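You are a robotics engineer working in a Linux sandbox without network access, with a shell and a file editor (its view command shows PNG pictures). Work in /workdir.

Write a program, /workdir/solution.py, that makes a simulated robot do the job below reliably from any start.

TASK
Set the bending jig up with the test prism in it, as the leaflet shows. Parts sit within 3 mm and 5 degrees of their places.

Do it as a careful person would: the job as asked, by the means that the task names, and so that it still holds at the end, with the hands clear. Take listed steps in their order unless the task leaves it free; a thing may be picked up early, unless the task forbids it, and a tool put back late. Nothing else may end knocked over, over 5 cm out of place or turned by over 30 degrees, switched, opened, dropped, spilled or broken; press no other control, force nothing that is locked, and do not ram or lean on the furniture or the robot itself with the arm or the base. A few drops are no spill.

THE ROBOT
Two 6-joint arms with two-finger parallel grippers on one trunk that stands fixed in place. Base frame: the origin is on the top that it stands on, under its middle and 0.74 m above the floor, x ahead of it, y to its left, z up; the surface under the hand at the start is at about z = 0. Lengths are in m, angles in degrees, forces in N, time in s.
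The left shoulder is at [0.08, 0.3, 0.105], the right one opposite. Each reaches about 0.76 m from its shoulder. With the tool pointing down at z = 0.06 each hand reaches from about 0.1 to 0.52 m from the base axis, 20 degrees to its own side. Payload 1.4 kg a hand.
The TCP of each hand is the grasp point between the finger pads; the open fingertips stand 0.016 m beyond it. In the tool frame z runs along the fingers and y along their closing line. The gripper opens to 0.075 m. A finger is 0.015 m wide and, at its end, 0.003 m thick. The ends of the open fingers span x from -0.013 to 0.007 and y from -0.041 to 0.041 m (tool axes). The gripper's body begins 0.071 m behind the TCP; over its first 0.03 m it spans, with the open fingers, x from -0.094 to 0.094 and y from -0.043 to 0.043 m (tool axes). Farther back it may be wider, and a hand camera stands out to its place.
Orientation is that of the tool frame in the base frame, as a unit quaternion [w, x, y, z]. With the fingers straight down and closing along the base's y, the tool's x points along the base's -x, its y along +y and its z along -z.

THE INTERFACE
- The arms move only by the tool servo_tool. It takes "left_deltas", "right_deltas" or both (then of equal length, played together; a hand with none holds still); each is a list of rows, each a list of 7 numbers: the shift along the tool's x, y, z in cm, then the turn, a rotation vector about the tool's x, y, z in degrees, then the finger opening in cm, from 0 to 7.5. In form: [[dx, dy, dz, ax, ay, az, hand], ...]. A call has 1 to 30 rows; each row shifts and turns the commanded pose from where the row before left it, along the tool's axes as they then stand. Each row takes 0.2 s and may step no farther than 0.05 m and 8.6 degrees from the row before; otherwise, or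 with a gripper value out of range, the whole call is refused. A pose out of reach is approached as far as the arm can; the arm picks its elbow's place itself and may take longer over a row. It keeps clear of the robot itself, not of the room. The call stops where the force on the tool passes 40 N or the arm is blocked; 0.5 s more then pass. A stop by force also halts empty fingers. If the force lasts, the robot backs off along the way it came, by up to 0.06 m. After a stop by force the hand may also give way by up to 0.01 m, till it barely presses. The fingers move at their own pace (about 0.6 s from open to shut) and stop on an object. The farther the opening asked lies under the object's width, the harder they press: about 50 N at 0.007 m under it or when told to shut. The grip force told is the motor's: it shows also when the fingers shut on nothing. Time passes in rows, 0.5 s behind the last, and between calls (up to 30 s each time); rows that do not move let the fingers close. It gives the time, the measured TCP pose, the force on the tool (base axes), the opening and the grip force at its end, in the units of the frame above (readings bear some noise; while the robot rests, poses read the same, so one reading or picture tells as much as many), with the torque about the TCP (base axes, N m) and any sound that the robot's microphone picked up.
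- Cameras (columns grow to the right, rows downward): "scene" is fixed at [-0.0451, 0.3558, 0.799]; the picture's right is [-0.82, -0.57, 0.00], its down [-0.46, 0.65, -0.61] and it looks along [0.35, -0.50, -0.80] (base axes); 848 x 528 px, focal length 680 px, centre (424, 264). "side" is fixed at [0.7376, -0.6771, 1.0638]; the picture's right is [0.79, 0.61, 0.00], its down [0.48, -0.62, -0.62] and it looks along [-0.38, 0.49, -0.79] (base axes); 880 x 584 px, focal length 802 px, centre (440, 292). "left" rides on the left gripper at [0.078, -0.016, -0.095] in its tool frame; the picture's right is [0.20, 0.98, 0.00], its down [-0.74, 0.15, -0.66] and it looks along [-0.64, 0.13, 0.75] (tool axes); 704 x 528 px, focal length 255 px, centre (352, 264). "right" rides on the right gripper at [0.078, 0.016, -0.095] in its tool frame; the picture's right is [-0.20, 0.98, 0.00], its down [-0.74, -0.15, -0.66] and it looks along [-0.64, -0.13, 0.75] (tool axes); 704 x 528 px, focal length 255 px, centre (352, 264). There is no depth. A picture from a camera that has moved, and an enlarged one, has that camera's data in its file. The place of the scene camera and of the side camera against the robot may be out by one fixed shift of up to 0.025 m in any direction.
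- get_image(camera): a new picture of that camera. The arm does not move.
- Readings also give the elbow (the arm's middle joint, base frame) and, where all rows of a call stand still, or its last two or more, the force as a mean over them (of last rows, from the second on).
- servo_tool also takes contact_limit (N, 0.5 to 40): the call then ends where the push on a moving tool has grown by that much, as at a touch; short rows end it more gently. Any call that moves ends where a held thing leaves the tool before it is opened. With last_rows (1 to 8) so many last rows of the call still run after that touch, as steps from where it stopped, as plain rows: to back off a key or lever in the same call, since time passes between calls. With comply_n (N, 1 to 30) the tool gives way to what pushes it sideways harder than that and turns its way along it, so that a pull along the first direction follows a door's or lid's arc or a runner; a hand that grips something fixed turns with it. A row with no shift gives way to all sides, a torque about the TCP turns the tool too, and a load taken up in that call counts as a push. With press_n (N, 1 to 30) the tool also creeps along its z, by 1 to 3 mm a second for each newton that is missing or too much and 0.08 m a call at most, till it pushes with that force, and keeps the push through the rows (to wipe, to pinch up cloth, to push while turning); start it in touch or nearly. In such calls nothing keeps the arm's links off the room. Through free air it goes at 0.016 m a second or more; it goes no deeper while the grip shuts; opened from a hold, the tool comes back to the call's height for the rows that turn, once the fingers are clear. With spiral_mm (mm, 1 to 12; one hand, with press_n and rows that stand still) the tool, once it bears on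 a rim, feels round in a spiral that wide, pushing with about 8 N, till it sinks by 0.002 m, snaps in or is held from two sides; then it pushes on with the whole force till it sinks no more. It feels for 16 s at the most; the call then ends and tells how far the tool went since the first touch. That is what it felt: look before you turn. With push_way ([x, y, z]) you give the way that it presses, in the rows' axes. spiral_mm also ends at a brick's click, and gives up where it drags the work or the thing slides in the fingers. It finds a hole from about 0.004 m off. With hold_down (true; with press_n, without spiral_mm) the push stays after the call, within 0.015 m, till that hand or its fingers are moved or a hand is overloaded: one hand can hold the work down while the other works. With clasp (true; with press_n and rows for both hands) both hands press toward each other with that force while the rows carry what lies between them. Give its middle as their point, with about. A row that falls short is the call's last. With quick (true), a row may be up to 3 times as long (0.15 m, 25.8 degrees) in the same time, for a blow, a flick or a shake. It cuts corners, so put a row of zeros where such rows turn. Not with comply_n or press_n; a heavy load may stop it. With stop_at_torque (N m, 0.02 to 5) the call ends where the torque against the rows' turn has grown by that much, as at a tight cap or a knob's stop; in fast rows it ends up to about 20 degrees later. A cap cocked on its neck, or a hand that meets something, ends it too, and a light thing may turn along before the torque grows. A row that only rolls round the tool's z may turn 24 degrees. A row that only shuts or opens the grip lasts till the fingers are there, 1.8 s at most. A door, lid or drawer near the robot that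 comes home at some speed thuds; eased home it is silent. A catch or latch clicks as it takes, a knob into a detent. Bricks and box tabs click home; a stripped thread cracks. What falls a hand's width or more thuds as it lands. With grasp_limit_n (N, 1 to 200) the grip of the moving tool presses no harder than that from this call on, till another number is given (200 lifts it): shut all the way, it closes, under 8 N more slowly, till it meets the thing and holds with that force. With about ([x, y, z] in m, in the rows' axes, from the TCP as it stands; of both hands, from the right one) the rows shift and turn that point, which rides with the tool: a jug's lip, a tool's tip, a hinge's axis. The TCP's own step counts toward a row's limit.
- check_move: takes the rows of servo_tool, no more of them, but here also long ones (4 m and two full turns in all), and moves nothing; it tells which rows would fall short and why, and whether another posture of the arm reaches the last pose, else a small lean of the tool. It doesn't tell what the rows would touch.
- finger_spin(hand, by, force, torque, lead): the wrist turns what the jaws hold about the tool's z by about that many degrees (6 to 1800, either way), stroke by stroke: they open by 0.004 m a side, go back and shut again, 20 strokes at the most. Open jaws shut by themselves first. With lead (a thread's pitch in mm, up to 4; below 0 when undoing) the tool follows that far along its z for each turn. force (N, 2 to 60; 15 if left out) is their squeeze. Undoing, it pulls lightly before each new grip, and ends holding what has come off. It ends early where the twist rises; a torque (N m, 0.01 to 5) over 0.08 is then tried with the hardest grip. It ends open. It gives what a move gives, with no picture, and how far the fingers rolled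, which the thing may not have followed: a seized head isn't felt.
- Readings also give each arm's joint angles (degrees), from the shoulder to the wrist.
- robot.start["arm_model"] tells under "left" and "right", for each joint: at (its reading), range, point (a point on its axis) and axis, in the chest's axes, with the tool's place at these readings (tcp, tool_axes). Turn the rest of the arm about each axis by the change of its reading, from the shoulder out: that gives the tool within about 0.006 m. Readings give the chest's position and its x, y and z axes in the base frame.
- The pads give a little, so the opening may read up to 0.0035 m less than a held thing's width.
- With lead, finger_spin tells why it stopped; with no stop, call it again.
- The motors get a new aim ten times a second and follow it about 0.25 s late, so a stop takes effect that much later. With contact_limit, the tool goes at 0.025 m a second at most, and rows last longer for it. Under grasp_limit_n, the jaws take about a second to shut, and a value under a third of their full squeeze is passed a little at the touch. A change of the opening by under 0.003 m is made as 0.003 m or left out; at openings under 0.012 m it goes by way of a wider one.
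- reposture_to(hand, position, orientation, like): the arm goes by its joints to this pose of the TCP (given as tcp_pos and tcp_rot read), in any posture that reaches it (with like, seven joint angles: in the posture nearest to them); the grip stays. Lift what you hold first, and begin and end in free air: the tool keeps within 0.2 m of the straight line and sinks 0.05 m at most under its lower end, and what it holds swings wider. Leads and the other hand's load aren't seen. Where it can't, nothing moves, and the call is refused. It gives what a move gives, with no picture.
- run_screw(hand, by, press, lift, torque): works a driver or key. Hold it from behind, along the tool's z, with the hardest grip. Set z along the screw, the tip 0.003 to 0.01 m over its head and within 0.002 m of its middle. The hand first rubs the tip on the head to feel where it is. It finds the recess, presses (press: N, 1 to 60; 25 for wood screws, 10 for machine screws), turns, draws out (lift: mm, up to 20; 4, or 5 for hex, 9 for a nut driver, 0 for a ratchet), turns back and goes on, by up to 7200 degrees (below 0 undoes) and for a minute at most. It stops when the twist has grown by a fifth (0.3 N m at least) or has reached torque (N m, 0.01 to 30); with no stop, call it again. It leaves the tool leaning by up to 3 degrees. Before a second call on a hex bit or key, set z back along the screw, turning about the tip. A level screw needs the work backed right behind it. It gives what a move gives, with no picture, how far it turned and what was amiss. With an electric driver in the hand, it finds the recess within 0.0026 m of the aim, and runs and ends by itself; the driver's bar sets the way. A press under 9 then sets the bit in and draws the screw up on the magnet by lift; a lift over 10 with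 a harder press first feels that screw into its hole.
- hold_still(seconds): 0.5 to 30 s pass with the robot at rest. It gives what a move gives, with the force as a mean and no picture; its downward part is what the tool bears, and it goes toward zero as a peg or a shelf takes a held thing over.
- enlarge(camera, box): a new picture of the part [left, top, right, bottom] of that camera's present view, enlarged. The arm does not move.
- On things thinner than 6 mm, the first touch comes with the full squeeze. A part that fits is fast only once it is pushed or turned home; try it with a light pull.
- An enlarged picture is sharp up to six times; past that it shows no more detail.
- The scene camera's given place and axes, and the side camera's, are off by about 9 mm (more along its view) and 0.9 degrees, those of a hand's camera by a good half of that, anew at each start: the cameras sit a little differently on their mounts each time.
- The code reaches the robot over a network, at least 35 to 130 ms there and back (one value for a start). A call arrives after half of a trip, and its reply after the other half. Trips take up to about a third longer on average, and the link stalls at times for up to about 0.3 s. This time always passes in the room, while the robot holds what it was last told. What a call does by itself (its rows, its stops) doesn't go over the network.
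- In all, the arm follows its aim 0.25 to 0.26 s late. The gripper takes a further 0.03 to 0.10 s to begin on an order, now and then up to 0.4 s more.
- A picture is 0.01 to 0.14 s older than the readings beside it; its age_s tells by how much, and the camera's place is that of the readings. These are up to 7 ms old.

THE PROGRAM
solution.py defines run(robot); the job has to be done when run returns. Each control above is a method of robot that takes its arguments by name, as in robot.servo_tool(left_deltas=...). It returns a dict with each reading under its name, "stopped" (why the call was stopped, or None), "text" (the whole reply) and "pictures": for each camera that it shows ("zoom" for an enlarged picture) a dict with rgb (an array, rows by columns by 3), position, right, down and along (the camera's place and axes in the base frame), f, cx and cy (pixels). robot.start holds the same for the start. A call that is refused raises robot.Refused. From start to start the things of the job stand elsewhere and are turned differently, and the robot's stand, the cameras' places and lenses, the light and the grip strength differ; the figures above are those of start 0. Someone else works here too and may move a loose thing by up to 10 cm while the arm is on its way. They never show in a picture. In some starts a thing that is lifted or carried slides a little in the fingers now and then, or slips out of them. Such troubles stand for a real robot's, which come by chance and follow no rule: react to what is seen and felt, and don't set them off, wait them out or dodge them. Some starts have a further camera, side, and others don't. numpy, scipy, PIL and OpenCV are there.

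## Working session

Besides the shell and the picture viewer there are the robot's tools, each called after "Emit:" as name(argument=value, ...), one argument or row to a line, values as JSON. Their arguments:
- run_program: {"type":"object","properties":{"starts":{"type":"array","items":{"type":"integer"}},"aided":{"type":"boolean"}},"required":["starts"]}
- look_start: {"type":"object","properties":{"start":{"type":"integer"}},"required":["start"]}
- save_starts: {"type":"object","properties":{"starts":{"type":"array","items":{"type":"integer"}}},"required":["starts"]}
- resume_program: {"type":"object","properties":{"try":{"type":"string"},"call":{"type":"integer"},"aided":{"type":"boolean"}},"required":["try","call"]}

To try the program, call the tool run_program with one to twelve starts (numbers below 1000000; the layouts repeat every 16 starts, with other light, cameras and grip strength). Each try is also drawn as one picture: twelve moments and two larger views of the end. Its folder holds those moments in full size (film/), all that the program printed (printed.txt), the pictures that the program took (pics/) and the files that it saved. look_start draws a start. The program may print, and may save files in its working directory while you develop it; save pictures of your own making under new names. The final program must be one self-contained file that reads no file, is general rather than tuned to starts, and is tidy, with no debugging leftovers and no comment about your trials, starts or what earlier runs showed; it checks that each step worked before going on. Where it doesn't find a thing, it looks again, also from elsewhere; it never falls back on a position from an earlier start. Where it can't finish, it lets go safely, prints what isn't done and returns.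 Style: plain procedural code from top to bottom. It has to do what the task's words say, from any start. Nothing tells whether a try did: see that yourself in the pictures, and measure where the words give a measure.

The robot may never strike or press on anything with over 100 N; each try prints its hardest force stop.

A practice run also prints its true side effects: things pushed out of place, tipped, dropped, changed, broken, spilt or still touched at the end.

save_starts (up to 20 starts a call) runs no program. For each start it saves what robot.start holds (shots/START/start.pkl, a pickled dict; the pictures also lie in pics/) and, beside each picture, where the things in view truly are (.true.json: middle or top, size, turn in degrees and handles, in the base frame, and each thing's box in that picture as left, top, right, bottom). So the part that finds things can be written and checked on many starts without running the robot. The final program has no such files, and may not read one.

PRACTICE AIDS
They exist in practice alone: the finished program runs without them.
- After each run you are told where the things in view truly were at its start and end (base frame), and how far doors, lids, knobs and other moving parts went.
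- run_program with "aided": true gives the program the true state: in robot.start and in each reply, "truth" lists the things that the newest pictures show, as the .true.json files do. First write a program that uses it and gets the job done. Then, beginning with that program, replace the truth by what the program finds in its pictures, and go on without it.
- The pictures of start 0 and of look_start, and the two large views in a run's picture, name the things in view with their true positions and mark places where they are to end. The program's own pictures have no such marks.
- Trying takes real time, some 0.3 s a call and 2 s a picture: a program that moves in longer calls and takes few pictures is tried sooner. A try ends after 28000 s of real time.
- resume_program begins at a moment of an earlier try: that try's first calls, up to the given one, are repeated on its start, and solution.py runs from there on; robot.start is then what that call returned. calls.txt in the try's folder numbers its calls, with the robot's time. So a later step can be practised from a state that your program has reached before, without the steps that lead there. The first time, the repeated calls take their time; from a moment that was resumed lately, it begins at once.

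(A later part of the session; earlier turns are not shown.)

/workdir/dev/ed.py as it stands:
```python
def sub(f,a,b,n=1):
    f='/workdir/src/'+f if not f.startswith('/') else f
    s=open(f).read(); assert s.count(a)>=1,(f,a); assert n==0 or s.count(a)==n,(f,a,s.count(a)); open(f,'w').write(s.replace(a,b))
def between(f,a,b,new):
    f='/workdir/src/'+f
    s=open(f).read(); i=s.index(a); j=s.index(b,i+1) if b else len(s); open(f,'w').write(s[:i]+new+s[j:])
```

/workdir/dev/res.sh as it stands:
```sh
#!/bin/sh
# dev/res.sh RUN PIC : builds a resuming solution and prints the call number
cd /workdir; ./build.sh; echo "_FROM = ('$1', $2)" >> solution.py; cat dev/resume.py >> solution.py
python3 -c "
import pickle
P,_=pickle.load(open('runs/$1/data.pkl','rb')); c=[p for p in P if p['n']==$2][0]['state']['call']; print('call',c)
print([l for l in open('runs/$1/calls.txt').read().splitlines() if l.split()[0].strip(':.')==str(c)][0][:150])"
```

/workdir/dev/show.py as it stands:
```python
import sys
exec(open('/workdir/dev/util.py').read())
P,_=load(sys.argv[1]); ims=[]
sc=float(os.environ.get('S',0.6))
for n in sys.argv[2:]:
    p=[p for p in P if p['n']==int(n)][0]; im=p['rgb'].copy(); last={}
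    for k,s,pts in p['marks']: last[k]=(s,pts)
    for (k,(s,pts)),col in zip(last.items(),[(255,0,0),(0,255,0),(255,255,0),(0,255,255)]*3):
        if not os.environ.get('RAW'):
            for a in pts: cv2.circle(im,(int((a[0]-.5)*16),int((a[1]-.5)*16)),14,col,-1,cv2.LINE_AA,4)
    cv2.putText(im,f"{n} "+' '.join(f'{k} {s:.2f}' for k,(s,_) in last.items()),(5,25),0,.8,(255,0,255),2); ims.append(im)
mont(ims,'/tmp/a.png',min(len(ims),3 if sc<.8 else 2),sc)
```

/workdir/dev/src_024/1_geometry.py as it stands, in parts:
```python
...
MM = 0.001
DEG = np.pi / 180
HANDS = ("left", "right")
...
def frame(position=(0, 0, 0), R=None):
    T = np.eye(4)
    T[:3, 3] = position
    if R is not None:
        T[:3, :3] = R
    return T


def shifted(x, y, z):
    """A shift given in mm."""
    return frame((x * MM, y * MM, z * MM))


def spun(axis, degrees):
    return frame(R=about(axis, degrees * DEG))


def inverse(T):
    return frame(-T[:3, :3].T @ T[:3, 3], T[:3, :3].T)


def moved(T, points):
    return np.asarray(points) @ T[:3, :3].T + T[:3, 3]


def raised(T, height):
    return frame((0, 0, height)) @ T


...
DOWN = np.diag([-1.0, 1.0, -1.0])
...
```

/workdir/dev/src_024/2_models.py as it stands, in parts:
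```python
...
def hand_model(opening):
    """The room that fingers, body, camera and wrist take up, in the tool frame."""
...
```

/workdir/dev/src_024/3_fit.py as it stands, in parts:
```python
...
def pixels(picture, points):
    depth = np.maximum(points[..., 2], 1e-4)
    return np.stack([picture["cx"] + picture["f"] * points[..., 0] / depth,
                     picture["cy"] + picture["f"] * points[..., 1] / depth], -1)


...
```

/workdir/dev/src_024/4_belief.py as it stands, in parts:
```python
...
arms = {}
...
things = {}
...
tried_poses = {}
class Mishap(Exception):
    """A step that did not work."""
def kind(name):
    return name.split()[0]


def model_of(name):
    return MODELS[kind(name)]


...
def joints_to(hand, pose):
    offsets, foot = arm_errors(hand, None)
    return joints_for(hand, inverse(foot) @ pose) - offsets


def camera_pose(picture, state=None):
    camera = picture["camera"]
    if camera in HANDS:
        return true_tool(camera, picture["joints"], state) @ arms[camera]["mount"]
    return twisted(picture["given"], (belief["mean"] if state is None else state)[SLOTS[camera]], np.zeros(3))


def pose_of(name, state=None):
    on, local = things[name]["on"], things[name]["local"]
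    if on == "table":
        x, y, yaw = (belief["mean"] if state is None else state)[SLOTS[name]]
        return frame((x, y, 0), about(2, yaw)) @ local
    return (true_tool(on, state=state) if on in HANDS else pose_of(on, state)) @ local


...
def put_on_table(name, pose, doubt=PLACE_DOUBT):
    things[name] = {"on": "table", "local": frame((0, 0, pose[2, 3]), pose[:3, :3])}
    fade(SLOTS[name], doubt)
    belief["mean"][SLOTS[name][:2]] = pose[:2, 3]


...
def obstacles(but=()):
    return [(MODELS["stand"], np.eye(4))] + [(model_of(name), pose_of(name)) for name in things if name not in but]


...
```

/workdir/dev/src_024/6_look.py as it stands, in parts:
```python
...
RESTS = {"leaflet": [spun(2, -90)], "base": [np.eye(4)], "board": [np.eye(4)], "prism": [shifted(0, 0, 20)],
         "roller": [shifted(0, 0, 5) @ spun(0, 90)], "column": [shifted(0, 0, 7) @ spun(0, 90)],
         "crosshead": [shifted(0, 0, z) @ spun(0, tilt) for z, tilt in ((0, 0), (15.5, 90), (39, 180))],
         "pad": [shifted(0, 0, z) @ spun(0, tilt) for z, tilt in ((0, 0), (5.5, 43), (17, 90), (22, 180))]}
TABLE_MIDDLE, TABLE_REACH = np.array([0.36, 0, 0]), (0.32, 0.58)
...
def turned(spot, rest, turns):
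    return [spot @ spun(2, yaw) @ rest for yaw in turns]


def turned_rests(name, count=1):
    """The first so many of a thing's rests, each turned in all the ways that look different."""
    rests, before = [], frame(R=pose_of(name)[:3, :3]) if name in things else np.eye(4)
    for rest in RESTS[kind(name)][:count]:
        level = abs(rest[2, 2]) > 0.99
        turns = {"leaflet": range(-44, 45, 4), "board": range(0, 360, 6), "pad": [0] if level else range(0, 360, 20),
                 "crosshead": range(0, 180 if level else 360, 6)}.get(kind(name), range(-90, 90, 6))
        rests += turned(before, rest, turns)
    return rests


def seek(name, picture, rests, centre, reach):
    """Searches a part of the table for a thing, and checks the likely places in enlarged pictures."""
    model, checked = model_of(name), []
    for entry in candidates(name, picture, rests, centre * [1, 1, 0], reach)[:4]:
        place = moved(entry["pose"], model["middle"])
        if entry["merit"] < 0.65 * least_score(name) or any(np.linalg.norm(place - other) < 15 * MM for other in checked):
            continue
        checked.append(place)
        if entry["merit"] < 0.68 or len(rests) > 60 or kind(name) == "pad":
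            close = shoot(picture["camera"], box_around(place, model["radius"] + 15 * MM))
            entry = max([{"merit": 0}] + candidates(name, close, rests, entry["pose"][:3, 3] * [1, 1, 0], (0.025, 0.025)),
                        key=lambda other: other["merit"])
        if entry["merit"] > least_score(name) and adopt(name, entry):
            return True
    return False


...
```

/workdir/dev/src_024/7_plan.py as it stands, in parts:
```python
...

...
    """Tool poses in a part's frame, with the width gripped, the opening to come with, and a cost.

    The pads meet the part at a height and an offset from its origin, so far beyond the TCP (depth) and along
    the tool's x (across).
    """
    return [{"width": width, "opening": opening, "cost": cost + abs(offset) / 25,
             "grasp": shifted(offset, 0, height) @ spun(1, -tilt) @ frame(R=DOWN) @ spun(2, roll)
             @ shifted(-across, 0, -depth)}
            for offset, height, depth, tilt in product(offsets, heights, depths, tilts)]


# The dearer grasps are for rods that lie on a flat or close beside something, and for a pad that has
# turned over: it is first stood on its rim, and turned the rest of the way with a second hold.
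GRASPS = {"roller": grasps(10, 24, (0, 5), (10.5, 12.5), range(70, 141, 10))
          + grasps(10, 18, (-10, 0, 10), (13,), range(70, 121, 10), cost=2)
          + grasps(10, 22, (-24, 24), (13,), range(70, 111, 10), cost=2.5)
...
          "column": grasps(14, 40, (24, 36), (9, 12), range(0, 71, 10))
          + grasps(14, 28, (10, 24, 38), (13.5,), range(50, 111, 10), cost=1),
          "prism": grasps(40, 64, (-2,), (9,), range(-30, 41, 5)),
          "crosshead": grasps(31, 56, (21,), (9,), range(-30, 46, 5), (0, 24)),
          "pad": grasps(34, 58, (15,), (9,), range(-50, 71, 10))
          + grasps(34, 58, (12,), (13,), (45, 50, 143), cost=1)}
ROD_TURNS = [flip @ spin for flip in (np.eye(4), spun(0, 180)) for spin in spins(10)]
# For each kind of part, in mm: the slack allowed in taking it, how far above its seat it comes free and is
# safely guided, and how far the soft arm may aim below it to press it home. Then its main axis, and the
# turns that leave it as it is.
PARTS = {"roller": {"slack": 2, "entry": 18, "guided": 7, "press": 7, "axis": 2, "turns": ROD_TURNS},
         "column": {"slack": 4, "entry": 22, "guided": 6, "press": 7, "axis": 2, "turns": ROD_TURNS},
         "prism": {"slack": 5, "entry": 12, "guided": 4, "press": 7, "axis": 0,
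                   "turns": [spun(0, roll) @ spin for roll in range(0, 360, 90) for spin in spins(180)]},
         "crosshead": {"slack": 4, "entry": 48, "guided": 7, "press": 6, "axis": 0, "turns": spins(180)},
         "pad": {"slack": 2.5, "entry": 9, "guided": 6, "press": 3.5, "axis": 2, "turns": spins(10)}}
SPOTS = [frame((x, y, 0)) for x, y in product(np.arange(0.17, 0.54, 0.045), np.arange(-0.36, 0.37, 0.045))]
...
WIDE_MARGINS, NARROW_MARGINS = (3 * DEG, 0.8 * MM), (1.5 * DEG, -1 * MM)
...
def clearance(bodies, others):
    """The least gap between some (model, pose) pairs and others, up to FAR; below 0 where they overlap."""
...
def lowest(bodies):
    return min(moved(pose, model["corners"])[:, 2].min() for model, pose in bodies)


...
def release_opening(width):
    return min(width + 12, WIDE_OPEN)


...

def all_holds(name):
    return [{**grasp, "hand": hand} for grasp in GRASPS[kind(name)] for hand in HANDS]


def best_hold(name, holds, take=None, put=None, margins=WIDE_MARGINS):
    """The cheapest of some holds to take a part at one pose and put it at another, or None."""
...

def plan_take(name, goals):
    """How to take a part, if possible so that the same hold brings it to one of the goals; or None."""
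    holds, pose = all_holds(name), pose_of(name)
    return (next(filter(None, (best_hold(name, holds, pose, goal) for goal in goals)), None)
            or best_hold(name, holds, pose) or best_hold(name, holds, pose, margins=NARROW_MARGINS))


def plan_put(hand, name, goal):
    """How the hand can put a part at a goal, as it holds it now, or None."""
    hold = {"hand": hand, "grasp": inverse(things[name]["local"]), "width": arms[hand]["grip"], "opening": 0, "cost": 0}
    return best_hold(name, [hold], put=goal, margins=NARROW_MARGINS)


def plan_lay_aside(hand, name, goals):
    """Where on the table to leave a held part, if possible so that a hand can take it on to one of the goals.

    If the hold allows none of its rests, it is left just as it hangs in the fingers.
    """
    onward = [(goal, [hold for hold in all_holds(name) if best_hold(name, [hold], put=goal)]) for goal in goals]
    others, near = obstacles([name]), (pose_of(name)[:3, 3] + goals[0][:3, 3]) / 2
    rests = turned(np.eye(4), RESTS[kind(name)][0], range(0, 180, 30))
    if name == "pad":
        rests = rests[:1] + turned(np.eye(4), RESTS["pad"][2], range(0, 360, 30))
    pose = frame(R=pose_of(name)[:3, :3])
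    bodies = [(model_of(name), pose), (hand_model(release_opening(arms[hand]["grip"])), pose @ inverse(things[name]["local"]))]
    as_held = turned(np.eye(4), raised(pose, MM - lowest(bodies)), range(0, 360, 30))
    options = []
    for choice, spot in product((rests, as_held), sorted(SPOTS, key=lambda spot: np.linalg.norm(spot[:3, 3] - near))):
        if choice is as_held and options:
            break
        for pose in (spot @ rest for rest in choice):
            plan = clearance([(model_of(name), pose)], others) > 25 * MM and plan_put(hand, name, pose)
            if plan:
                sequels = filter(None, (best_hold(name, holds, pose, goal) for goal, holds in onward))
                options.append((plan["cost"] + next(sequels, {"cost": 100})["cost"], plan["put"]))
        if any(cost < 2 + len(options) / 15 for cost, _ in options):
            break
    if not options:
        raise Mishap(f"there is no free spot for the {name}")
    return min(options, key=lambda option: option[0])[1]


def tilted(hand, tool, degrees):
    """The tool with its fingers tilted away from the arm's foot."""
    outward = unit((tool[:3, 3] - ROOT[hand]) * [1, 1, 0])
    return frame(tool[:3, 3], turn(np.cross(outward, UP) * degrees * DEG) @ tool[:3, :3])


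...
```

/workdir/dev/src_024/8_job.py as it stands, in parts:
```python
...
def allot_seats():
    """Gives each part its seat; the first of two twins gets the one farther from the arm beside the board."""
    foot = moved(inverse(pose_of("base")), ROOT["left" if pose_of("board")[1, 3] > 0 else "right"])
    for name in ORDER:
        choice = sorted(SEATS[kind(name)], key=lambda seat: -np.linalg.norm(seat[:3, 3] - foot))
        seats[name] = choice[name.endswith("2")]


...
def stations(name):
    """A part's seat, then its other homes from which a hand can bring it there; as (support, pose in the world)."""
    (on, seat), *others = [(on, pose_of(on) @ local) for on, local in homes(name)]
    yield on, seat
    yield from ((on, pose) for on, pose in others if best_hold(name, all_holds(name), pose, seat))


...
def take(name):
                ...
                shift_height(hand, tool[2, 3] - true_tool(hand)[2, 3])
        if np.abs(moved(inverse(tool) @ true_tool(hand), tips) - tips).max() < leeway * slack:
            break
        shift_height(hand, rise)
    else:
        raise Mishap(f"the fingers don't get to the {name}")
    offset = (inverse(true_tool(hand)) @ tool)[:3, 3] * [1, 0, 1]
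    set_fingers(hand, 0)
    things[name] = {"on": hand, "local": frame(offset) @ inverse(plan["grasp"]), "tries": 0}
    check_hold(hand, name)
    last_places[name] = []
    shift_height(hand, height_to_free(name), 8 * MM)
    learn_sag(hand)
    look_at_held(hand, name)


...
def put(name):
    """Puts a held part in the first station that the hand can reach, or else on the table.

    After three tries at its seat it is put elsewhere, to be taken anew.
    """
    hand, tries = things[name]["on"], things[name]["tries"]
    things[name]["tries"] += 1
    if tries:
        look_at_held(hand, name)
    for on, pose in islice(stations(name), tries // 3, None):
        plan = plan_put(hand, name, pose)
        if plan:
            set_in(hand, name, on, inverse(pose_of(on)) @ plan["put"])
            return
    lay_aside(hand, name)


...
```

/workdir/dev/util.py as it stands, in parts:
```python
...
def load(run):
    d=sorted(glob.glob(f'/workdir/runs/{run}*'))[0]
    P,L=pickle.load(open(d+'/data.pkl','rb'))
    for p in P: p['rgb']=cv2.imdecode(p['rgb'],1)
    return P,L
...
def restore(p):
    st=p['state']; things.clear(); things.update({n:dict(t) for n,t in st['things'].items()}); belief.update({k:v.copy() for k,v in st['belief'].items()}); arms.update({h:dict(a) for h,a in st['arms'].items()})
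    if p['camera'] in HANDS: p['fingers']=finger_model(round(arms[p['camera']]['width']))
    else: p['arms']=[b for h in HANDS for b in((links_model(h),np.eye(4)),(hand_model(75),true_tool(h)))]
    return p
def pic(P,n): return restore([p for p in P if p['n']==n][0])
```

Emit:
run_program(
  starts=[145,147,149,150,151,153,154,155,164,168],
)

```text
start 145: the program ran to its end; ended at 556 s after 228 calls; force stops 0; side effects: none; picture: runs/024_start145/film.png
truly, at the start (base frame, m): bending jig base middle [0.342, -0.003, 0.026], turned 30.0 degrees; support roller middle [0.425, -0.31, 0.021], turned -114.0 degrees; guide column middle [0.426, -0.223, 0.063], turned -114.0 degrees; support roller middle [0.403, -0.361, 0.021], turned -114.0 degrees; guide column middle [0.49, -0.251, 0.063], turned -114.0 degrees; test prism middle [0.356, 0.369, 0.02], turned 127.0 degrees; crosshead middle [0.503, 0.256, 0.019], turned 177.0 degrees; pressure pad middle [0.15, 0.08, 0.011], turned 132.0 degrees; jig parts board middle [0.434, -0.292, 0.016], turned -114.0 degrees; leaflet middle [0.694, -0.032, 0.133], turned -88.0 degrees
truly, at the end (base frame, m): bending jig base middle [0.342, -0.003, 0.026], turned 30.0 degrees; support roller middle [0.386, 0.023, 0.035], turned 30.0 degrees; guide column middle [0.371, -0.053, 0.073], turned -91.0 degrees; support roller middle [0.298, -0.027, 0.035], turned 30.0 degrees; guide column middle [0.314, 0.048, 0.073], turned -66.0 degrees; test prism middle [0.343, -0.003, 0.06], turned 30.0 degrees; crosshead middle [0.343, -0.003, 0.099], turned -150.0 degrees; pressure pad middle [0.343, -0.003, 0.122], turned 145.0 degrees
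Trying again, as the left arm was stopped: stopped in row 12 (left hand): the held thing left the tool; the commanded pose is now the measured one.
Trying again, as the pad is not where it should be.
The jig is set up.

start 147: the program ran to its end; ended at 528 s after 232 calls; force stops 0; side effects: none; picture: runs/024_start147/film.png
truly, at the start (base frame, m): bending jig base middle [0.323, -0.036, 0.026], turned -68.0 degrees; support roller middle [0.426, -0.378, 0.021], turned -102.0 degrees; guide column middle [0.408, -0.292, 0.063], turned -102.0 degrees; support roller middle [0.415, -0.432, 0.021], turned -102.0 degrees; guide column middle [0.477, -0.307, 0.063], turned -102.0 degrees; test prism middle [0.284, 0.299, 0.02], turned 31.0 degrees; crosshead middle [0.472, 0.345, 0.019], turned 119.0 degrees; pressure pad middle [0.582, 0.196, 0.011], turned 105.0 degrees; jig parts board middle [0.43, -0.358, 0.016], turned -102.0 degrees; leaflet middle [0.649, -0.137, 0.133], turned -95.0 degrees
truly, at the end (base frame, m): bending jig base middle [0.323, -0.036, 0.026], turned -68.0 degrees; support roller middle [0.305, 0.011, 0.035], turned -68.0 degrees; guide column middle [0.269, -0.058, 0.073], turned -50.0 degrees; support roller middle [0.342, -0.082, 0.035], turned -68.0 degrees; guide column middle [0.376, -0.014, 0.073], turned -58.0 degrees; test prism middle [0.323, -0.035, 0.06], turned -68.0 degrees; crosshead middle [0.323, -0.036, 0.099], turned 112.0 degrees; pressure pad middle [0.323, -0.036, 0.122], turned 58.0 degrees
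Trying again, as the prism has slid in the fingers.
The jig is set up.

start 149: the program ran to its end; ended at 415 s after 186 calls; force stops 0; side effects: none; picture: runs/024_start149/film.png
truly, at the start (base frame, m): bending jig base middle [0.245, -0.071, 0.026], turned 178.0 degrees; support roller middle [0.29, -0.402, 0.021], turned -76.0 degrees; guide column middle [0.237, -0.333, 0.063], turned -76.0 degrees; support roller middle [0.304, -0.456, 0.021], turned -76.0 degrees; guide column middle [0.305, -0.316, 0.063], turned -77.0 degrees; test prism middle [0.151, 0.121, 0.02], turned 117.0 degrees; crosshead middle [0.358, 0.154, 0.019], turned -115.0 degrees; pressure pad middle [0.435, 0.252, 0.011], turned 75.0 degrees; jig parts board middle [0.286, -0.383, 0.016], turned -76.0 degrees; leaflet middle [0.582, -0.169, 0.133], turned -78.0 degrees
truly, at the end (base frame, m): bending jig base middle [0.245, -0.071, 0.026], turned 178.0 degrees; support roller middle [0.295, -0.072, 0.035], turned -2.0 degrees; guide column middle [0.243, -0.129, 0.073], turned -22.0 degrees; support roller middle [0.195, -0.069, 0.035], turned -2.0 degrees; guide column middle [0.248, -0.013, 0.073], turned -16.0 degrees; test prism middle [0.244, -0.072, 0.06], turned -2.0 degrees; crosshead middle [0.246, -0.072, 0.099], turned 178.0 degrees; pressure pad middle [0.247, -0.072, 0.122], turned 26.0 degrees; jig parts board middle [0.286, -0.383, 0.016], turned -76.0 degrees
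The jig is set up.

start 150: the program ran to its end; ended at 501 s after 213 calls; force stops 0; side effects: none; picture: runs/024_start150/film.png
truly, at the start (base frame, m): bending jig base middle [0.406, -0.002, 0.026], turned 21.0 degrees; support roller middle [0.36, -0.279, 0.021], turned -80.0 degrees; guide column middle [0.311, -0.207, 0.063], turned -80.0 degrees; support roller middle [0.37, -0.333, 0.021], turned -80.0 degrees; guide column middle [0.38, -0.194, 0.063], turned -80.0 degrees; test prism middle [0.37, 0.363, 0.02], turned 4.0 degrees; crosshead middle [0.182, 0.049, 0.019], turned -30.0 degrees; pressure pad middle [0.49, 0.21, 0.011], turned -90.0 degrees; jig parts board middle [0.356, -0.26, 0.016], turned -80.0 degrees; leaflet middle [0.676, 0.064, 0.133], turned -92.0 degrees
truly, at the end (base frame, m): bending jig base middle [0.406, -0.002, 0.026], turned 21.0 degrees; support roller middle [0.453, 0.016, 0.035], turned -159.0 degrees; guide column middle [0.427, -0.056, 0.073], turned -69.0 degrees; support roller middle [0.359, -0.019, 0.035], turned 21.0 degrees; guide column middle [0.386, 0.052, 0.073], turned -49.0 degrees; test prism middle [0.407, -0.002, 0.06], turned -159.0 degrees; crosshead middle [0.407, -0.002, 0.099], turned 21.0 degrees; pressure pad middle [0.407, -0.002, 0.122], turned -120.0 degrees
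Trying again, as the left arm was stopped: stopped in row 9 (left hand): the held thing left the tool; the commanded pose is now the measured one.
The jig is set up.

start 151: the program ran to its end; ended at 465 s after 198 calls; force stops 0; side effects: none; picture: runs/024_start151/film.png
truly, at the start (base frame, m): bending jig base middle [0.208, -0.014, 0.026], turned 36.0 degrees; support roller middle [0.384, -0.299, 0.021], turned -84.0 degrees; guide column middle [0.342, -0.223, 0.063], turned -84.0 degrees; support roller middle [0.389, -0.354, 0.021], turned -84.0 degrees; guide column middle [0.411, -0.216, 0.063], turned -84.0 degrees; test prism middle [0.229, 0.361, 0.02], turned -5.0 degrees; crosshead middle [0.398, 0.261, 0.019], turned -42.0 degrees; pressure pad middle [0.356, 0.146, 0.011], turned 89.0 degrees; jig parts board middle [0.382, -0.279, 0.016], turned -84.0 degrees; leaflet middle [0.624, -0.059, 0.133], turned -101.0 degrees
truly, at the end (base frame, m): bending jig base middle [0.208, -0.014, 0.026], turned 36.0 degrees; support roller middle [0.248, 0.016, 0.035], turned 36.0 degrees; guide column middle [0.243, -0.061, 0.073], turned -44.0 degrees; support roller middle [0.167, -0.044, 0.035], turned 36.0 degrees; guide column middle [0.175, 0.033, 0.073], turned -24.0 degrees; test prism middle [0.209, -0.014, 0.06], turned -144.0 degrees; crosshead middle [0.21, -0.014, 0.099], turned -144.0 degrees; pressure pad middle [0.21, -0.014, 0.122], turned 52.0 degrees
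Trying again, as the prism is not where it should be.
The jig is set up.

start 153: the program ran to its end; ended at 465 s after 202 calls; force stops 0; side effects: none; picture: runs/024_start153/film.png
truly, at the start (base frame, m): bending jig base middle [0.325, -0.077, 0.026], turned -19.0 degrees; support roller middle [0.451, -0.417, 0.021], turned -83.0 degrees; guide column middle [0.407, -0.342, 0.063], turned -83.0 degrees; support roller middle [0.458, -0.471, 0.021], turned -83.0 degrees; guide column middle [0.476, -0.333, 0.063], turned -83.0 degrees; test prism middle [0.196, 0.155, 0.02], turned -7.0 degrees; crosshead middle [0.5, 0.16, 0.019], turned 27.0 degrees; pressure pad middle [0.314, 0.227, 0.011], turned 129.0 degrees; jig parts board middle [0.449, -0.397, 0.016], turned -83.0 degrees
truly, at the end (base frame, m): bending jig base middle [0.325, -0.077, 0.026], turned -19.0 degrees; support roller middle [0.373, -0.093, 0.035], turned -19.0 degrees; guide column middle [0.308, -0.132, 0.073], turned -37.0 degrees; support roller middle [0.277, -0.061, 0.035], turned -19.0 degrees; guide column middle [0.345, -0.022, 0.073], turned -37.0 degrees; test prism middle [0.325, -0.076, 0.06], turned -19.0 degrees; crosshead middle [0.327, -0.077, 0.099], turned -19.0 degrees; pressure pad middle [0.327, -0.077, 0.122], turned 69.0 degrees
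The jig is set up.

start 154: the program ran to its end; ended at 431 s after 197 calls; force stops 0; side effects: none; picture: runs/024_start154/film.png
truly, at the start (base frame, m): bending jig base middle [0.398, -0.096, 0.026], turned 4.0 degrees; support roller middle [0.465, -0.376, 0.021], turned -65.0 degrees; guide column middle [0.401, -0.317, 0.063], turned -68.0 degrees; support roller middle [0.488, -0.426, 0.021], turned -66.0 degrees; guide column middle [0.463, -0.289, 0.063], turned -65.0 degrees; test prism middle [0.234, 0.153, 0.02], turned -141.0 degrees; crosshead middle [0.432, 0.108, 0.019], turned -88.0 degrees; pressure pad middle [0.569, 0.319, 0.011], turned 170.0 degrees; jig parts board middle [0.457, -0.358, 0.016], turned -65.0 degrees; leaflet middle [0.73, -0.08, 0.133], turned -90.0 degrees
truly, at the end (base frame, m): bending jig base middle [0.398, -0.096, 0.026], turned 4.0 degrees; support roller middle [0.447, -0.091, 0.035], turned 4.0 degrees; guide column middle [0.402, -0.154, 0.073], turned -39.0 degrees; support roller middle [0.348, -0.099, 0.035], turned 4.0 degrees; guide column middle [0.394, -0.038, 0.073], turned -26.0 degrees; test prism middle [0.397, -0.095, 0.06], turned -176.0 degrees; crosshead middle [0.398, -0.096, 0.099], turned 4.0 degrees; pressure pad middle [0.398, -0.096, 0.122], turned 108.0 degrees
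Trying again, as the pad is not where it should be.
The jig is set up.

start 155: the program ran to its end; ended at 473 s after 202 calls; force stops 0; side effects: none; picture: runs/024_start155/film.png
truly, at the start (base frame, m): bending jig base middle [0.256, 0.097, 0.026], turned 124.0 degrees; support roller middle [0.333, -0.238, 0.021], turned -114.0 degrees; guide column middle [0.334, -0.15, 0.063], turned -114.0 degrees; support roller middle [0.31, -0.288, 0.021], turned -114.0 degrees; guide column middle [0.398, -0.179, 0.063], turned -114.0 degrees; test prism middle [0.317, 0.41, 0.02], turned 109.0 degrees; crosshead middle [0.498, 0.473, 0.019], turned -136.0 degrees; pressure pad middle [0.451, 0.351, 0.011], turned 108.0 degrees; jig parts board middle [0.341, -0.219, 0.016], turned -114.0 degrees; leaflet middle [0.724, 0.005, 0.133], turned -91.0 degrees
truly, at the end (base frame, m): bending jig base middle [0.256, 0.097, 0.026], turned 123.0 degrees; support roller middle [0.228, 0.138, 0.035], turned -57.0 degrees; guide column middle [0.208, 0.065, 0.073], turned -76.0 degrees; support roller middle [0.283, 0.056, 0.035], turned -56.0 degrees; guide column middle [0.304, 0.129, 0.073], turned -66.0 degrees; test prism middle [0.257, 0.098, 0.06], turned 123.0 degrees; crosshead middle [0.256, 0.097, 0.099], turned -56.0 degrees; pressure pad middle [0.256, 0.098, 0.122], turned 58.0 degrees
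Trying again, as the prism is not where it should be.
The jig is set up.

start 164: the program ran to its end; ended at 609 s after 251 calls; force stops 0; side effects: none; picture: runs/024_start164/film.png
truly, at the start (base frame, m): bending jig base middle [0.49, 0.105, 0.026], turned -92.0 degrees; support roller middle [0.345, -0.3, 0.021], turned -80.0 degrees; guide column middle [0.297, -0.227, 0.063], turned -80.0 degrees; support roller middle [0.354, -0.354, 0.021], turned -80.0 degrees; guide column middle [0.366, -0.215, 0.063], turned -80.0 degrees; test prism middle [0.335, 0.127, 0.02], turned -103.0 degrees; crosshead middle [0.311, -0.048, 0.019], turned 159.0 degrees; pressure pad middle [0.299, 0.281, 0.011], turned 63.0 degrees; jig parts board middle [0.342, -0.28, 0.016], turned -80.0 degrees; leaflet middle [0.731, 0.001, 0.133], turned -88.0 degrees
truly, at the end (base frame, m): bending jig base middle [0.49, 0.105, 0.026], turned -92.0 degrees; support roller middle [0.492, 0.156, 0.035], turned -92.0 degrees; guide column middle [0.432, 0.107, 0.073], turned -52.0 degrees; support roller middle [0.488, 0.055, 0.035], turned -92.0 degrees; guide column middle [0.548, 0.104, 0.073], turned -33.0 degrees; test prism middle [0.489, 0.106, 0.06], turned 88.0 degrees; crosshead middle [0.491, 0.106, 0.099], turned -92.0 degrees; pressure pad middle [0.491, 0.107, 0.122], turned 52.0 degrees
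Trying again, as the fingers don't get to the column 1.
The jig is set up.

start 168: the program ran to its end; ended at 2757 s after 575 calls; force stops 0; side effects: none; picture: runs/024_start168/film.png
truly, at the start (base frame, m): bending jig base middle [0.45, 0.119, 0.026], turned -33.0 degrees; support roller middle [0.292, -0.227, 0.021], turned -117.0 degrees; guide column middle [0.298, -0.139, 0.063], turned -117.0 degrees; support roller middle [0.267, -0.275, 0.021], turned -117.0 degrees; guide column middle [0.36, -0.172, 0.063], turned -117.0 degrees; test prism middle [0.146, 0.152, 0.02], turned -88.0 degrees; crosshead middle [0.395, 0.298, 0.019], turned 90.0 degrees; pressure pad middle [0.577, 0.281, 0.011], turned 78.0 degrees; jig parts board middle [0.301, -0.209, 0.016], turned -117.0 degrees; leaflet middle [0.696, -0.001, 0.133], turned -89.0 degrees
truly, at the end (base frame, m): bending jig base middle [0.45, 0.119, 0.026], turned -33.0 degrees; support roller middle [0.492, 0.092, 0.035], turned -33.0 degrees; guide column middle [0.418, 0.071, 0.073], turned -103.0 degrees; support roller middle [0.408, 0.147, 0.035], turned -33.0 degrees; guide column middle [0.482, 0.167, 0.073], turned -73.0 degrees; test prism middle [0.45, 0.12, 0.06], turned -34.0 degrees; crosshead middle [0.386, 0.258, 0.016], turned -71.0 degrees; pressure pad middle [0.577, 0.281, 0.011], turned 78.0 degrees
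Trying again, as the left arm was stopped: stopped in row 12 (left hand): the held thing left the tool; the commanded pose is now the measured one.
Trying again, as no hand can take the crosshead where it seems to lie.
Trying again, as no hand can take the crosshead where it seems to lie.
Trying again, as no hand can take the crosshead where it seems to lie.
Trying again, as no hand can take the crosshead where it seems to lie.
Trying again, as no hand can take the crosshead where it seems to lie.
Trying again, as no hand can take the crosshead where it seems to lie.
Trying again, as no hand can take the crosshead where it seems to lie.
Trying again, as no hand can take the crosshead where it seems to lie.
Trying again, as no hand can take the crosshead where it seems to lie.
Trying again, as no hand can take the crosshead where it seems to lie.
Trying again, as no hand can take the crosshead where it seems to lie.
Not fitted: crosshead, pad.
```

```bash
cd /workdir; for s in 168 145 150; do echo == $s; grep -B6 -A8 "held thing left" runs/024_start$s/log.txt | grep -v "fit #" | sed 's/ sag .*//' | cut -c1-170 | head -14; done; grep -E "FOUND|END" runs/024_start168/log.txt | head -20
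```

```text
== 168
[180 406s]   fingers left 0 31.7 57.7
[181 410s]   shift l z=91 err [  1.8  -0.2 -10.3] 0.7 F [-1. -0. -6.] w=31.7
[182 410s] PLAN crosshead None
[182 410s] ASIDE crosshead [350. 270.   0.]
[183 416s] STOPPED stopped in row 12 (left hand): the held thing left the tool; the commanded pose is now the measured one
[183 416s] MISHAP the left arm was stopped: stopped in row 12 (left hand): the held thing left the tool; the commanded pose is now the measured one
[183 416s] LOST crosshead [368. 276.  96.]
[184 417s]   fingers left 43 42.8 0.1
[185 417s]   rss 163 246
[185 417s]   cand #60 left crosshead [(0.43, [404, 232, 34]), (0.41, [393, 228, 34]), (0.32, [358, 248, 18])]
[185 417s]   cand #60 left crosshead [(0.34, [358, 248, 32]), (0.34, [377, 221, 48]), (0.29, [408, 232, 48])]
[185 417s]   cand #60 left crosshead [(0.35, [366, 217, 64]), (0.24, [385, 228, 64]), (0.21, [397, 225, 64])]
== 145
[91 237s]   fingers left 0 39.800000000000004 57.8
[92 239s]   shift l z=60 err [ -4.4  -1.5 -10.6] 2.1 F [ 0. -1. -9.] w=39.8
[93 239s]   rss 152 239
[93 239s] PLAN prism ('left', 0.21, [-43, 32, 76, 69, -3, -73], [-3.0, 0.0, 7.0], 0)
[94 244s] STOPPED stopped in row 12 (left hand): the held thing left the tool; the commanded pose is now the measured one
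[94 244s] MISHAP the left arm was stopped: stopped in row 12 (left hand): the held thing left the tool; the commanded pose is now the measured one
[94 244s] LOST prism [376. 276. 101.]
[95 245s]   fingers left 52 51.49999999999999 0.1
[96 245s]   cand #31 left board [(0.36, [436, -305, 0]), (0.36, [422, -292, 0])]
[96 245s]   cand #31 left prism [(0.27, [402, -267, 28])]
== 150
[162 389s]   swing l z=66 err [0.3 0.6 1.8] 0.3 F [-1.  0.  1.] w=55.8
[163 391s]   shift l z=29 err [ 1.  -0.7  0.1] 0.3 F [0. 0. 2.] w=55.8
[165 393s]   fingers left 0 31.7 55.1
[166 396s] STOPPED stopped in row 9 (left hand): the held thing left the tool; the commanded pose is now the measured one
[166 396s] MISHAP the left arm was stopped: stopped in row 9 (left hand): the held thing left the tool; the commanded pose is now the measured one
[166 396s] LOST crosshead [183.  47.  62.]
[167 397s]   fingers left 43 43.2 0.1
[168 397s]   cand #52 left base []
[168 397s]   cand #52 left crosshead [(0.28, [287, -205, 24]), (0.23, [357, -202, 8]), (0.0, [411, -170, 24])]
[186 417s] FOUND crosshead table [380. 276.  16.] z [ 0.34 -0.94  0.  ] # 61
[188 417s] FOUND crosshead table [380. 276.  16.] z [ 0.34 -0.94  0.  ] # 63
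[230 687s] FOUND crosshead base [379. 266.  20.] z [ 0.31 -0.95  0.02] # 80
[274 953s] FOUND crosshead base [380. 269.  19.] z [ 0.31 -0.95  0.01] # 96
[315 1206s] FOUND crosshead base [380. 270.  20.] z [ 0.31 -0.95  0.  ] # 109
[357 1461s] FOUND crosshead base [378. 267.  21.] z [ 0.31 -0.95  0.01] # 123
[398 1704s] FOUND crosshead base [378. 265.  22.] z [ 0.31 -0.95 -0.  ] # 136
[442 1963s] FOUND crosshead base [378. 265.  22.] z [ 0.32 -0.95  0.01] # 152
[486 2218s] FOUND crosshead base [379. 268.  21.] z [ 0.32 -0.95 -0.  ] # 168
[530 2485s] FOUND crosshead base [380. 270.  19.] z [ 0.32 -0.95  0.01] # 184
[573 2737s] FOUND crosshead base [379. 267.  21.] z [ 0.31 -0.95  0.01] # 199
[575 2757s] END real 2557 cpu 1211 MB 277
```

View /workdir/runs/024_start168/film.png

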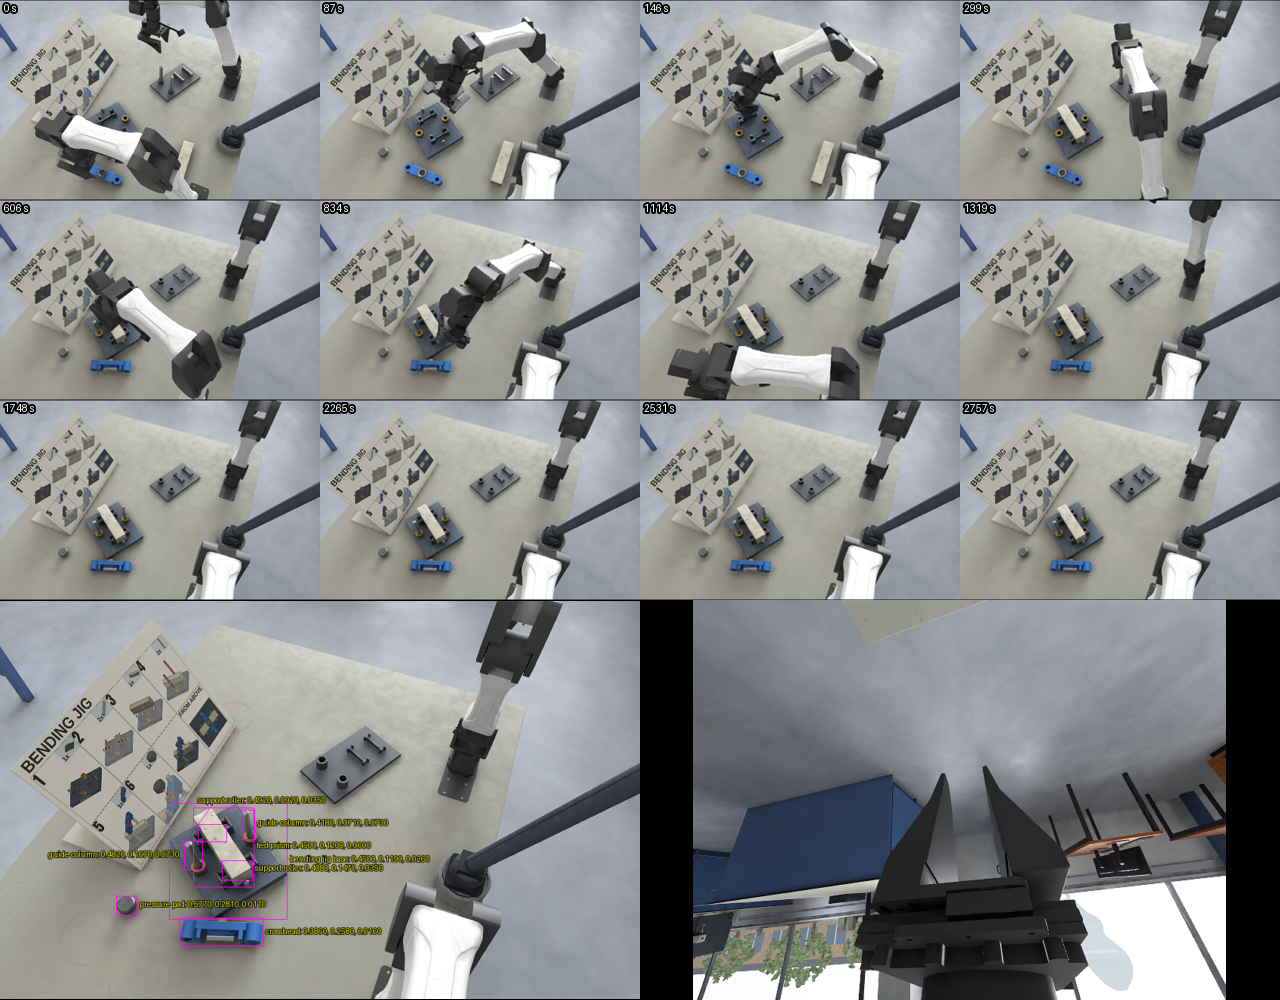

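```bash
cd /workdir; cat > /tmp/t.py <<'E'
exec(open('/workdir/dev/util.py').read())
P,_=load('024_start168')
out=[]
T=frame((0.386,0.258,0.019))
for p in P:
    if p['n']>=60:
        restore(p); c=moved(inverse(camera_pose(p)),T[:3,3]); uv=pixels(p,c)
        if 50<uv[0]<650 and 50<uv[1]<480 and c[2]>0: out.append((round(p['f']/c[2]),p['n'],p['camera'],(camera_pose(p)[:3,3]/MM).round(),uv.round()))
for o in sorted(out,key=lambda o:-o[0])[:12]: print(o)
E
python3 /tmp/t.py; RAW=1 S=1 python3 dev/show.py 024_start168 61 63
```

```text
(2340, 163, 'left', array([278., 189., 226.]), array([424.,  57.]))
(2299, 179, 'left', array([279., 191., 224.]), array([427.,  57.]))
(2220, 75, 'left', array([280., 187., 224.]), array([450.,  53.]))
(1456, 173, 'left', array([279., 338., 253.]), array([374., 247.]))
(1419, 150, 'left', array([134., 200., 252.]), array([407., 290.]))
(1417, 197, 'left', array([137., 204., 252.]), array([410., 291.]))
(1411, 68, 'side', array([-358.,  670., 1460.]), array([435., 312.]))
(1408, 84, 'side', array([-359.,  669., 1460.]), array([434., 312.]))
(1405, 62, 'left', array([316., 214., 194.]), array([322., 176.]))
(1405, 63, 'left', array([316., 214., 194.]), array([322., 176.]))
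(1405, 64, 'left', array([316., 214., 194.]), array([322., 176.]))
(1404, 61, 'left', array([316., 214., 194.]), array([322., 176.]))
```

View /tmp/a.png

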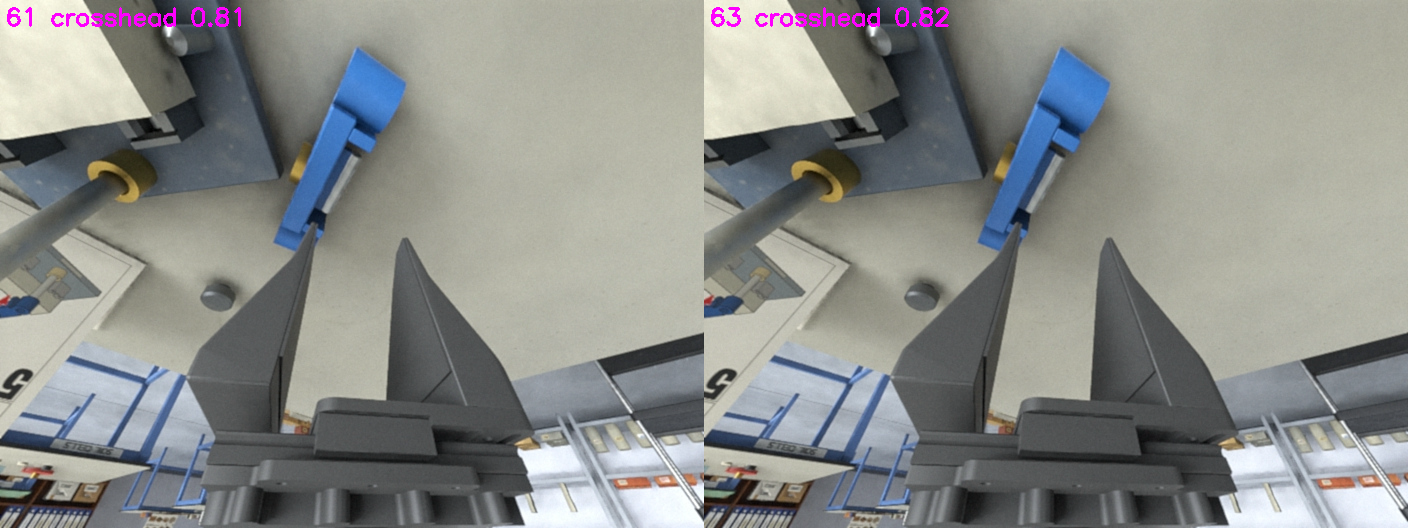

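```bash
cd /workdir; python3 - <<'E'
exec(open('dev/ed.py').read())
between('7_plan.py','def grasps(','ROD_TURNS','''def grasps(width, opening, heights, depths, tilts, offsets=(0,), cost=0, roll=0, across=-1):
    """Tool poses in a part's frame, with the width gripped, the opening to come with, and a cost.

    The pads meet the part at a height and an offset from its origin, so far beyond the TCP (depth) and along
    the tool's x (across).
    """
    return [{"width": width, "opening": opening, "cost": cost + abs(offset) / 25, "firm": True,
             "grasp": shifted(offset, 0, height) @ spun(1, -tilt) @ frame(R=DOWN) @ spun(2, roll)
             @ shifted(-across, 0, -depth)}
            for offset, height, depth, tilt in product(offsets, heights, depths, tilts)]


def makeshift(place, entries):
    """Grasps that are moved to another place on the part, and serve only to turn it on the table."""
    return [{**entry, "grasp": place @ entry["grasp"], "firm": False} for entry in entries]


# The dearer grasps are for rods that lie on a flat or close beside something, and for parts that have
# toppled. A pad that has turned over is first stood on its rim, and turned the rest of the way with a second
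# hold. A crosshead on its side is righted by its boss; to get at that, it may first be turned round as it lies.
GRASPS = {"roller": grasps(10, 24, (0, 5), (10.5, 12.5), range(70, 141, 10))
          + grasps(10, 18, (-10, 0, 10), (13,), range(70, 121, 10), cost=2)
          + grasps(10, 22, (-24, 24), (13,), range(70, 111, 10), cost=2.5)
          + grasps(64, 75, (0,), (12.5,), (90,), cost=3, roll=90, across=4),
          "column": grasps(14, 40, (24, 36), (9, 12), range(0, 71, 10))
          + grasps(14, 28, (10, 24, 38), (13.5,), range(50, 111, 10), cost=1),
          "prism": grasps(40, 64, (-2,), (9,), range(-30, 41, 5)),
          "crosshead": grasps(31, 56, (21,), (9,), range(-30, 46, 5), (0, 24))
          + makeshift(spun(2, 90), grasps(29, 35, (36.5,), (10,), (-48, -42), cost=2, across=-5))
          + [entry for side in (90, -90) for entry in makeshift(
              shifted(0, 0, 19.5) @ spun(0, side), grasps(39, 52, (0,), (10.5,), range(-20, 41, 10), cost=8))],
          "pad": grasps(34, 58, (15,), (9,), range(-50, 71, 10))
          + grasps(34, 58, (12,), (13,), (45, 50, 143), cost=1)}
''')
sub('7_plan.py','''def all_holds(name):
    return [{**grasp, "hand": hand} for grasp in GRASPS[kind(name)] for hand in HANDS]''','''def all_holds(name, firm=True):
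    return [{**grasp, "hand": hand} for grasp in GRASPS[kind(name)] for hand in HANDS if grasp["firm"] == firm]''')
between('7_plan.py','def plan_take(','def plan_put(','''def plan_take(name, goals):
    """How to take a part, if possible so that the same hold brings it to one of the goals; or None."""
    pose = pose_of(name)
    plans = chain((best_hold(name, all_holds(name), pose, goal) for goal in goals),
                  (best_hold(name, all_holds(name, firm), pose, margins=margins)
                   for firm, margins in product((True, False), (WIDE_MARGINS, NARROW_MARGINS))))
    return next(filter(None, plans), None)


''')
between('7_plan.py','def plan_lay_aside(','def tilted(','''def plan_lay_aside(hand, name, goals):
    """Where on the table to leave a held part, if possible so that a hand can take it on to one of the goals.

    It is left in its usual rest; if the hold doesn't allow that, in its second, or else as it hangs in the fingers.
    """
    onward = [(goal, [hold for hold in all_holds(name) if best_hold(name, [hold], put=goal)]) for goal in goals]
    others, near = obstacles([name]), (pose_of(name)[:3, 3] + goals[0][:3, 3]) / 2
    pose = frame(R=pose_of(name)[:3, :3])
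    bodies = [(model_of(name), pose), (hand_model(release_opening(arms[hand]["grip"])), pose @ inverse(things[name]["local"]))]
    for rest in RESTS[kind(name)][:2] + [raised(pose, MM - lowest(bodies))]:
        options = []
        for spot in sorted(SPOTS, key=lambda spot: np.linalg.norm(spot[:3, 3] - near)):
            for pose in turned(spot, rest, yaws_of(name, rest, 30)):
                plan = clearance([(model_of(name), pose)], others) > 25 * MM and plan_put(hand, name, pose)
                if plan:
                    sequels = filter(None, (best_hold(name, holds, pose, goal) for goal, holds in onward))
                    options.append((plan["cost"] + next(sequels, {"cost": 100})["cost"], plan["put"]))
            if any(cost < 2 + len(options) / 15 for cost, _ in options):
                break
        if options:
            return min(options, key=lambda option: option[0])[1]
        onward.append((None, all_holds(name, firm=False)))
    raise Mishap(f"there is no free spot for the {name}")


''')
between('6_look.py','def turned_rests(','def seek(','''def yaws_of(name, rest, step):
    """The turns on the table at which a thing looks different in this rest."""
    level = abs(rest[2, 2]) > 0.9999
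    span = {"board": 360, "pad": 1 if level else 360, "crosshead": 180 if level else 360}.get(kind(name), 180)
    return range(-44, 45, 4) if name == "leaflet" else range(-(span // 2), span - span // 2, step)


def turned_rests(name, count=1):
    """The first so many of a thing's rests, each turned in all the ways that look different."""
    before = frame(R=pose_of(name)[:3, :3]) if name in things else np.eye(4)
    return [pose for rest in RESTS[kind(name)][:count]
            for pose in turned(before, rest, yaws_of(name, rest, 20 if name == "pad" else 6))]


''')
sub('6_look.py','((0, 0), (5.5, 43), (17, 90), (22, 180))','((0, 0), (17, 90), (5.5, 43), (22, 180))')
sub('8_job.py','''"tries": 0}''','''"firm": plan["firm"], "tries": 0}''')
sub('8_job.py','''    After three tries at its seat it is put elsewhere, to be taken anew.''','''    After three tries at its seat, or from a makeshift hold, it is put elsewhere, to be taken anew.''')
sub('8_job.py','''islice(stations(name), tries // 3, None):''','''islice(stations(name), tries // 3, None if things[name]["firm"] else 0):''')
E
cat > /tmp/t.py <<'E'
exec(open('/workdir/dev/util.py').read())
import time
P,_=load('024_start168')
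rng=np.random.default_rng(1)
def chainplan(T):
    p=pic(P,62); allot_seats(); tried_poses.clear(); out=[]
    if T is not None: put_on_table('crosshead',T)
    if clearance([(model_of('crosshead'),pose_of('crosshead'))],obstacles(['crosshead']))<0: return
    t=time.time()
    for k in range(5):
        r=plan_take('crosshead',(pose for _,pose in stations('crosshead')))
        if not r: out.append('NONE'); break
        out.append(f"{r['hand'][0]}{r['width']} c{r['cost']:.1f}")
        if r.get('put') is not None: out.append('seat'); break
        h=r['hand']; arms[h].update(joints=joints_to(h,raised(r['take']@r['grasp'],.06)),grip=r['width'])
        things['crosshead']={'on':h,'local':inverse(r['grasp'])}
        S=plan_lay_aside(h,'crosshead',[pose for _,pose in stations('crosshead')])
        out.append(f"-> {(S[:3,3]/MM).round()} {(joints_to(h,S@r['grasp'])/DEG).round()}")
        put_on_table('crosshead',S)
    print(None if T is None else (T[:2,3]/MM).round(),*out,round(time.time()-t))
p=pic(P,61); P61=None
chainplan(frame((.380,.276,0))@spun(2,20)@RESTS['crosshead'][1])
for i in range(14): chainplan(frame((rng.uniform(.15,.55),rng.uniform(-.05,.42),0))@spun(2,rng.uniform(0,360))@RESTS['crosshead'][1])
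E
python3 /tmp/t.py
```

```text
[380. 276.] l39 c8.6 -> [305. 270.  16.] [-12.  -0. 128.  46.   3.  17.] r29 c3.8 -> [170. -45.   0.] [ 36.  24. 116.  62. -44.  54.] r31 c2.0 seat 3
[355. 397.] l39 c8.0 -> [305. 270.  16.] [-14.   9. 119.  55.  -0.  16.] r29 c3.8 -> [170. -45.   0.] [ 36.  24. 116.  62. -44.  54.] r31 c2.0 seat 2
[282. 321.] l39 c8.1 -> [395. 315.  16.] [  9.  22. 102.  59.  -1. -51.] l29 c3.9 -> [215. 225.   0.] [-79.  -5. 152.  54. -45.  63.] r31 c2.1 seat 2
[331.  13.] l39 c8.1 -> [305. -45.  16.] [-51.  34.  82.  60.  -8. -51.] l29 c3.9 -> [215. 225.   0.] [-79.  -5. 152.  54. -45.  63.] r31 c2.1 seat 3
[231.  73.] l39 c8.0 -> [260.  90.  16.] [-46.  19. 105.  58.  -0. -17.] r29 c3.8 -> [170. -45.   0.] [ 36.  24. 116.  62. -44.  54.] r31 c2.0 seat 3
[262. 178.] r29 c3.8 -> [170. -45.   0.] [ 36.  24. 116.  62. -44.  54.] r31 c2.0 seat 1
[535. 291.] l29 c4.8 -> [215. 225.   0.] [-79.  -5. 152.  54. -45.  63.] r31 c2.1 seat 1
[261.  26.] r29 c3.9 -> [170. -45.   0.] [ 36.  24. 116.  62. -44.  54.] r31 c2.0 seat 1
[166. 198.] l39 c8.7 -> [350. 225.  16.] [  3.  23. 107.  65.  16. -55.] l29 c3.9 -> [215. 225.   0.] [-79.  -5. 152.  54. -45.  63.] r31 c2.1 seat 3
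```

```bash
cd /workdir; python3 - <<'E'
exec(open('dev/ed.py').read())
sub('7_plan.py','''    pose = frame(R=pose_of(name)[:3, :3])
    bodies = [(model_of(name), pose), (hand_model(release_opening(arms[hand]["grip"])), pose @ inverse(things[name]["local"]))]
    for rest in RESTS[kind(name)][:2] + [raised(pose, MM - lowest(bodies))]:''','''    hanging, fingers = frame(R=pose_of(name)[:3, :3]), hand_model(release_opening(arms[hand]["grip"]))
    depth = lowest([(model_of(name), hanging), (fingers, hanging @ inverse(things[name]["local"]))])
    for rest in RESTS[kind(name)][:2] + [raised(hanging, MM - depth)]:''')
E
dev/res.sh 024_start168 60
```

```text
1945 solution.py
call 185
185 416.9 s get_image
```

Emit:
resume_program(
  try="024_start168",
  call=185,
)

```text
start 168: the program ran to its end; ended at 716 s after 129 calls; force stops 0; side effects: none; picture: runs/025_start168/film.png
truly, at the start (base frame, m): bending jig base middle [0.45, 0.119, 0.026], turned -33.0 degrees; support roller middle [0.292, -0.227, 0.021], turned -117.0 degrees; guide column middle [0.298, -0.139, 0.063], turned -117.0 degrees; support roller middle [0.267, -0.275, 0.021], turned -117.0 degrees; guide column middle [0.36, -0.172, 0.063], turned -117.0 degrees; test prism middle [0.146, 0.152, 0.02], turned -88.0 degrees; crosshead middle [0.395, 0.298, 0.019], turned 90.0 degrees; pressure pad middle [0.577, 0.281, 0.011], turned 78.0 degrees; jig parts board middle [0.301, -0.209, 0.016], turned -117.0 degrees; leaflet middle [0.696, -0.001, 0.133], turned -89.0 degrees
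truly, at the end (base frame, m): bending jig base middle [0.45, 0.119, 0.026], turned -33.0 degrees; guide column middle [0.418, 0.071, 0.073], turned -103.0 degrees; support roller middle [0.408, 0.147, 0.035], turned -33.0 degrees; guide column middle [0.482, 0.168, 0.073], turned -74.0 degrees; test prism middle [0.45, 0.12, 0.06], turned -34.0 degrees; crosshead middle [0.451, 0.12, 0.099], turned -33.0 degrees; pressure pad middle [0.451, 0.121, 0.122], turned 59.0 degrees
[]
```

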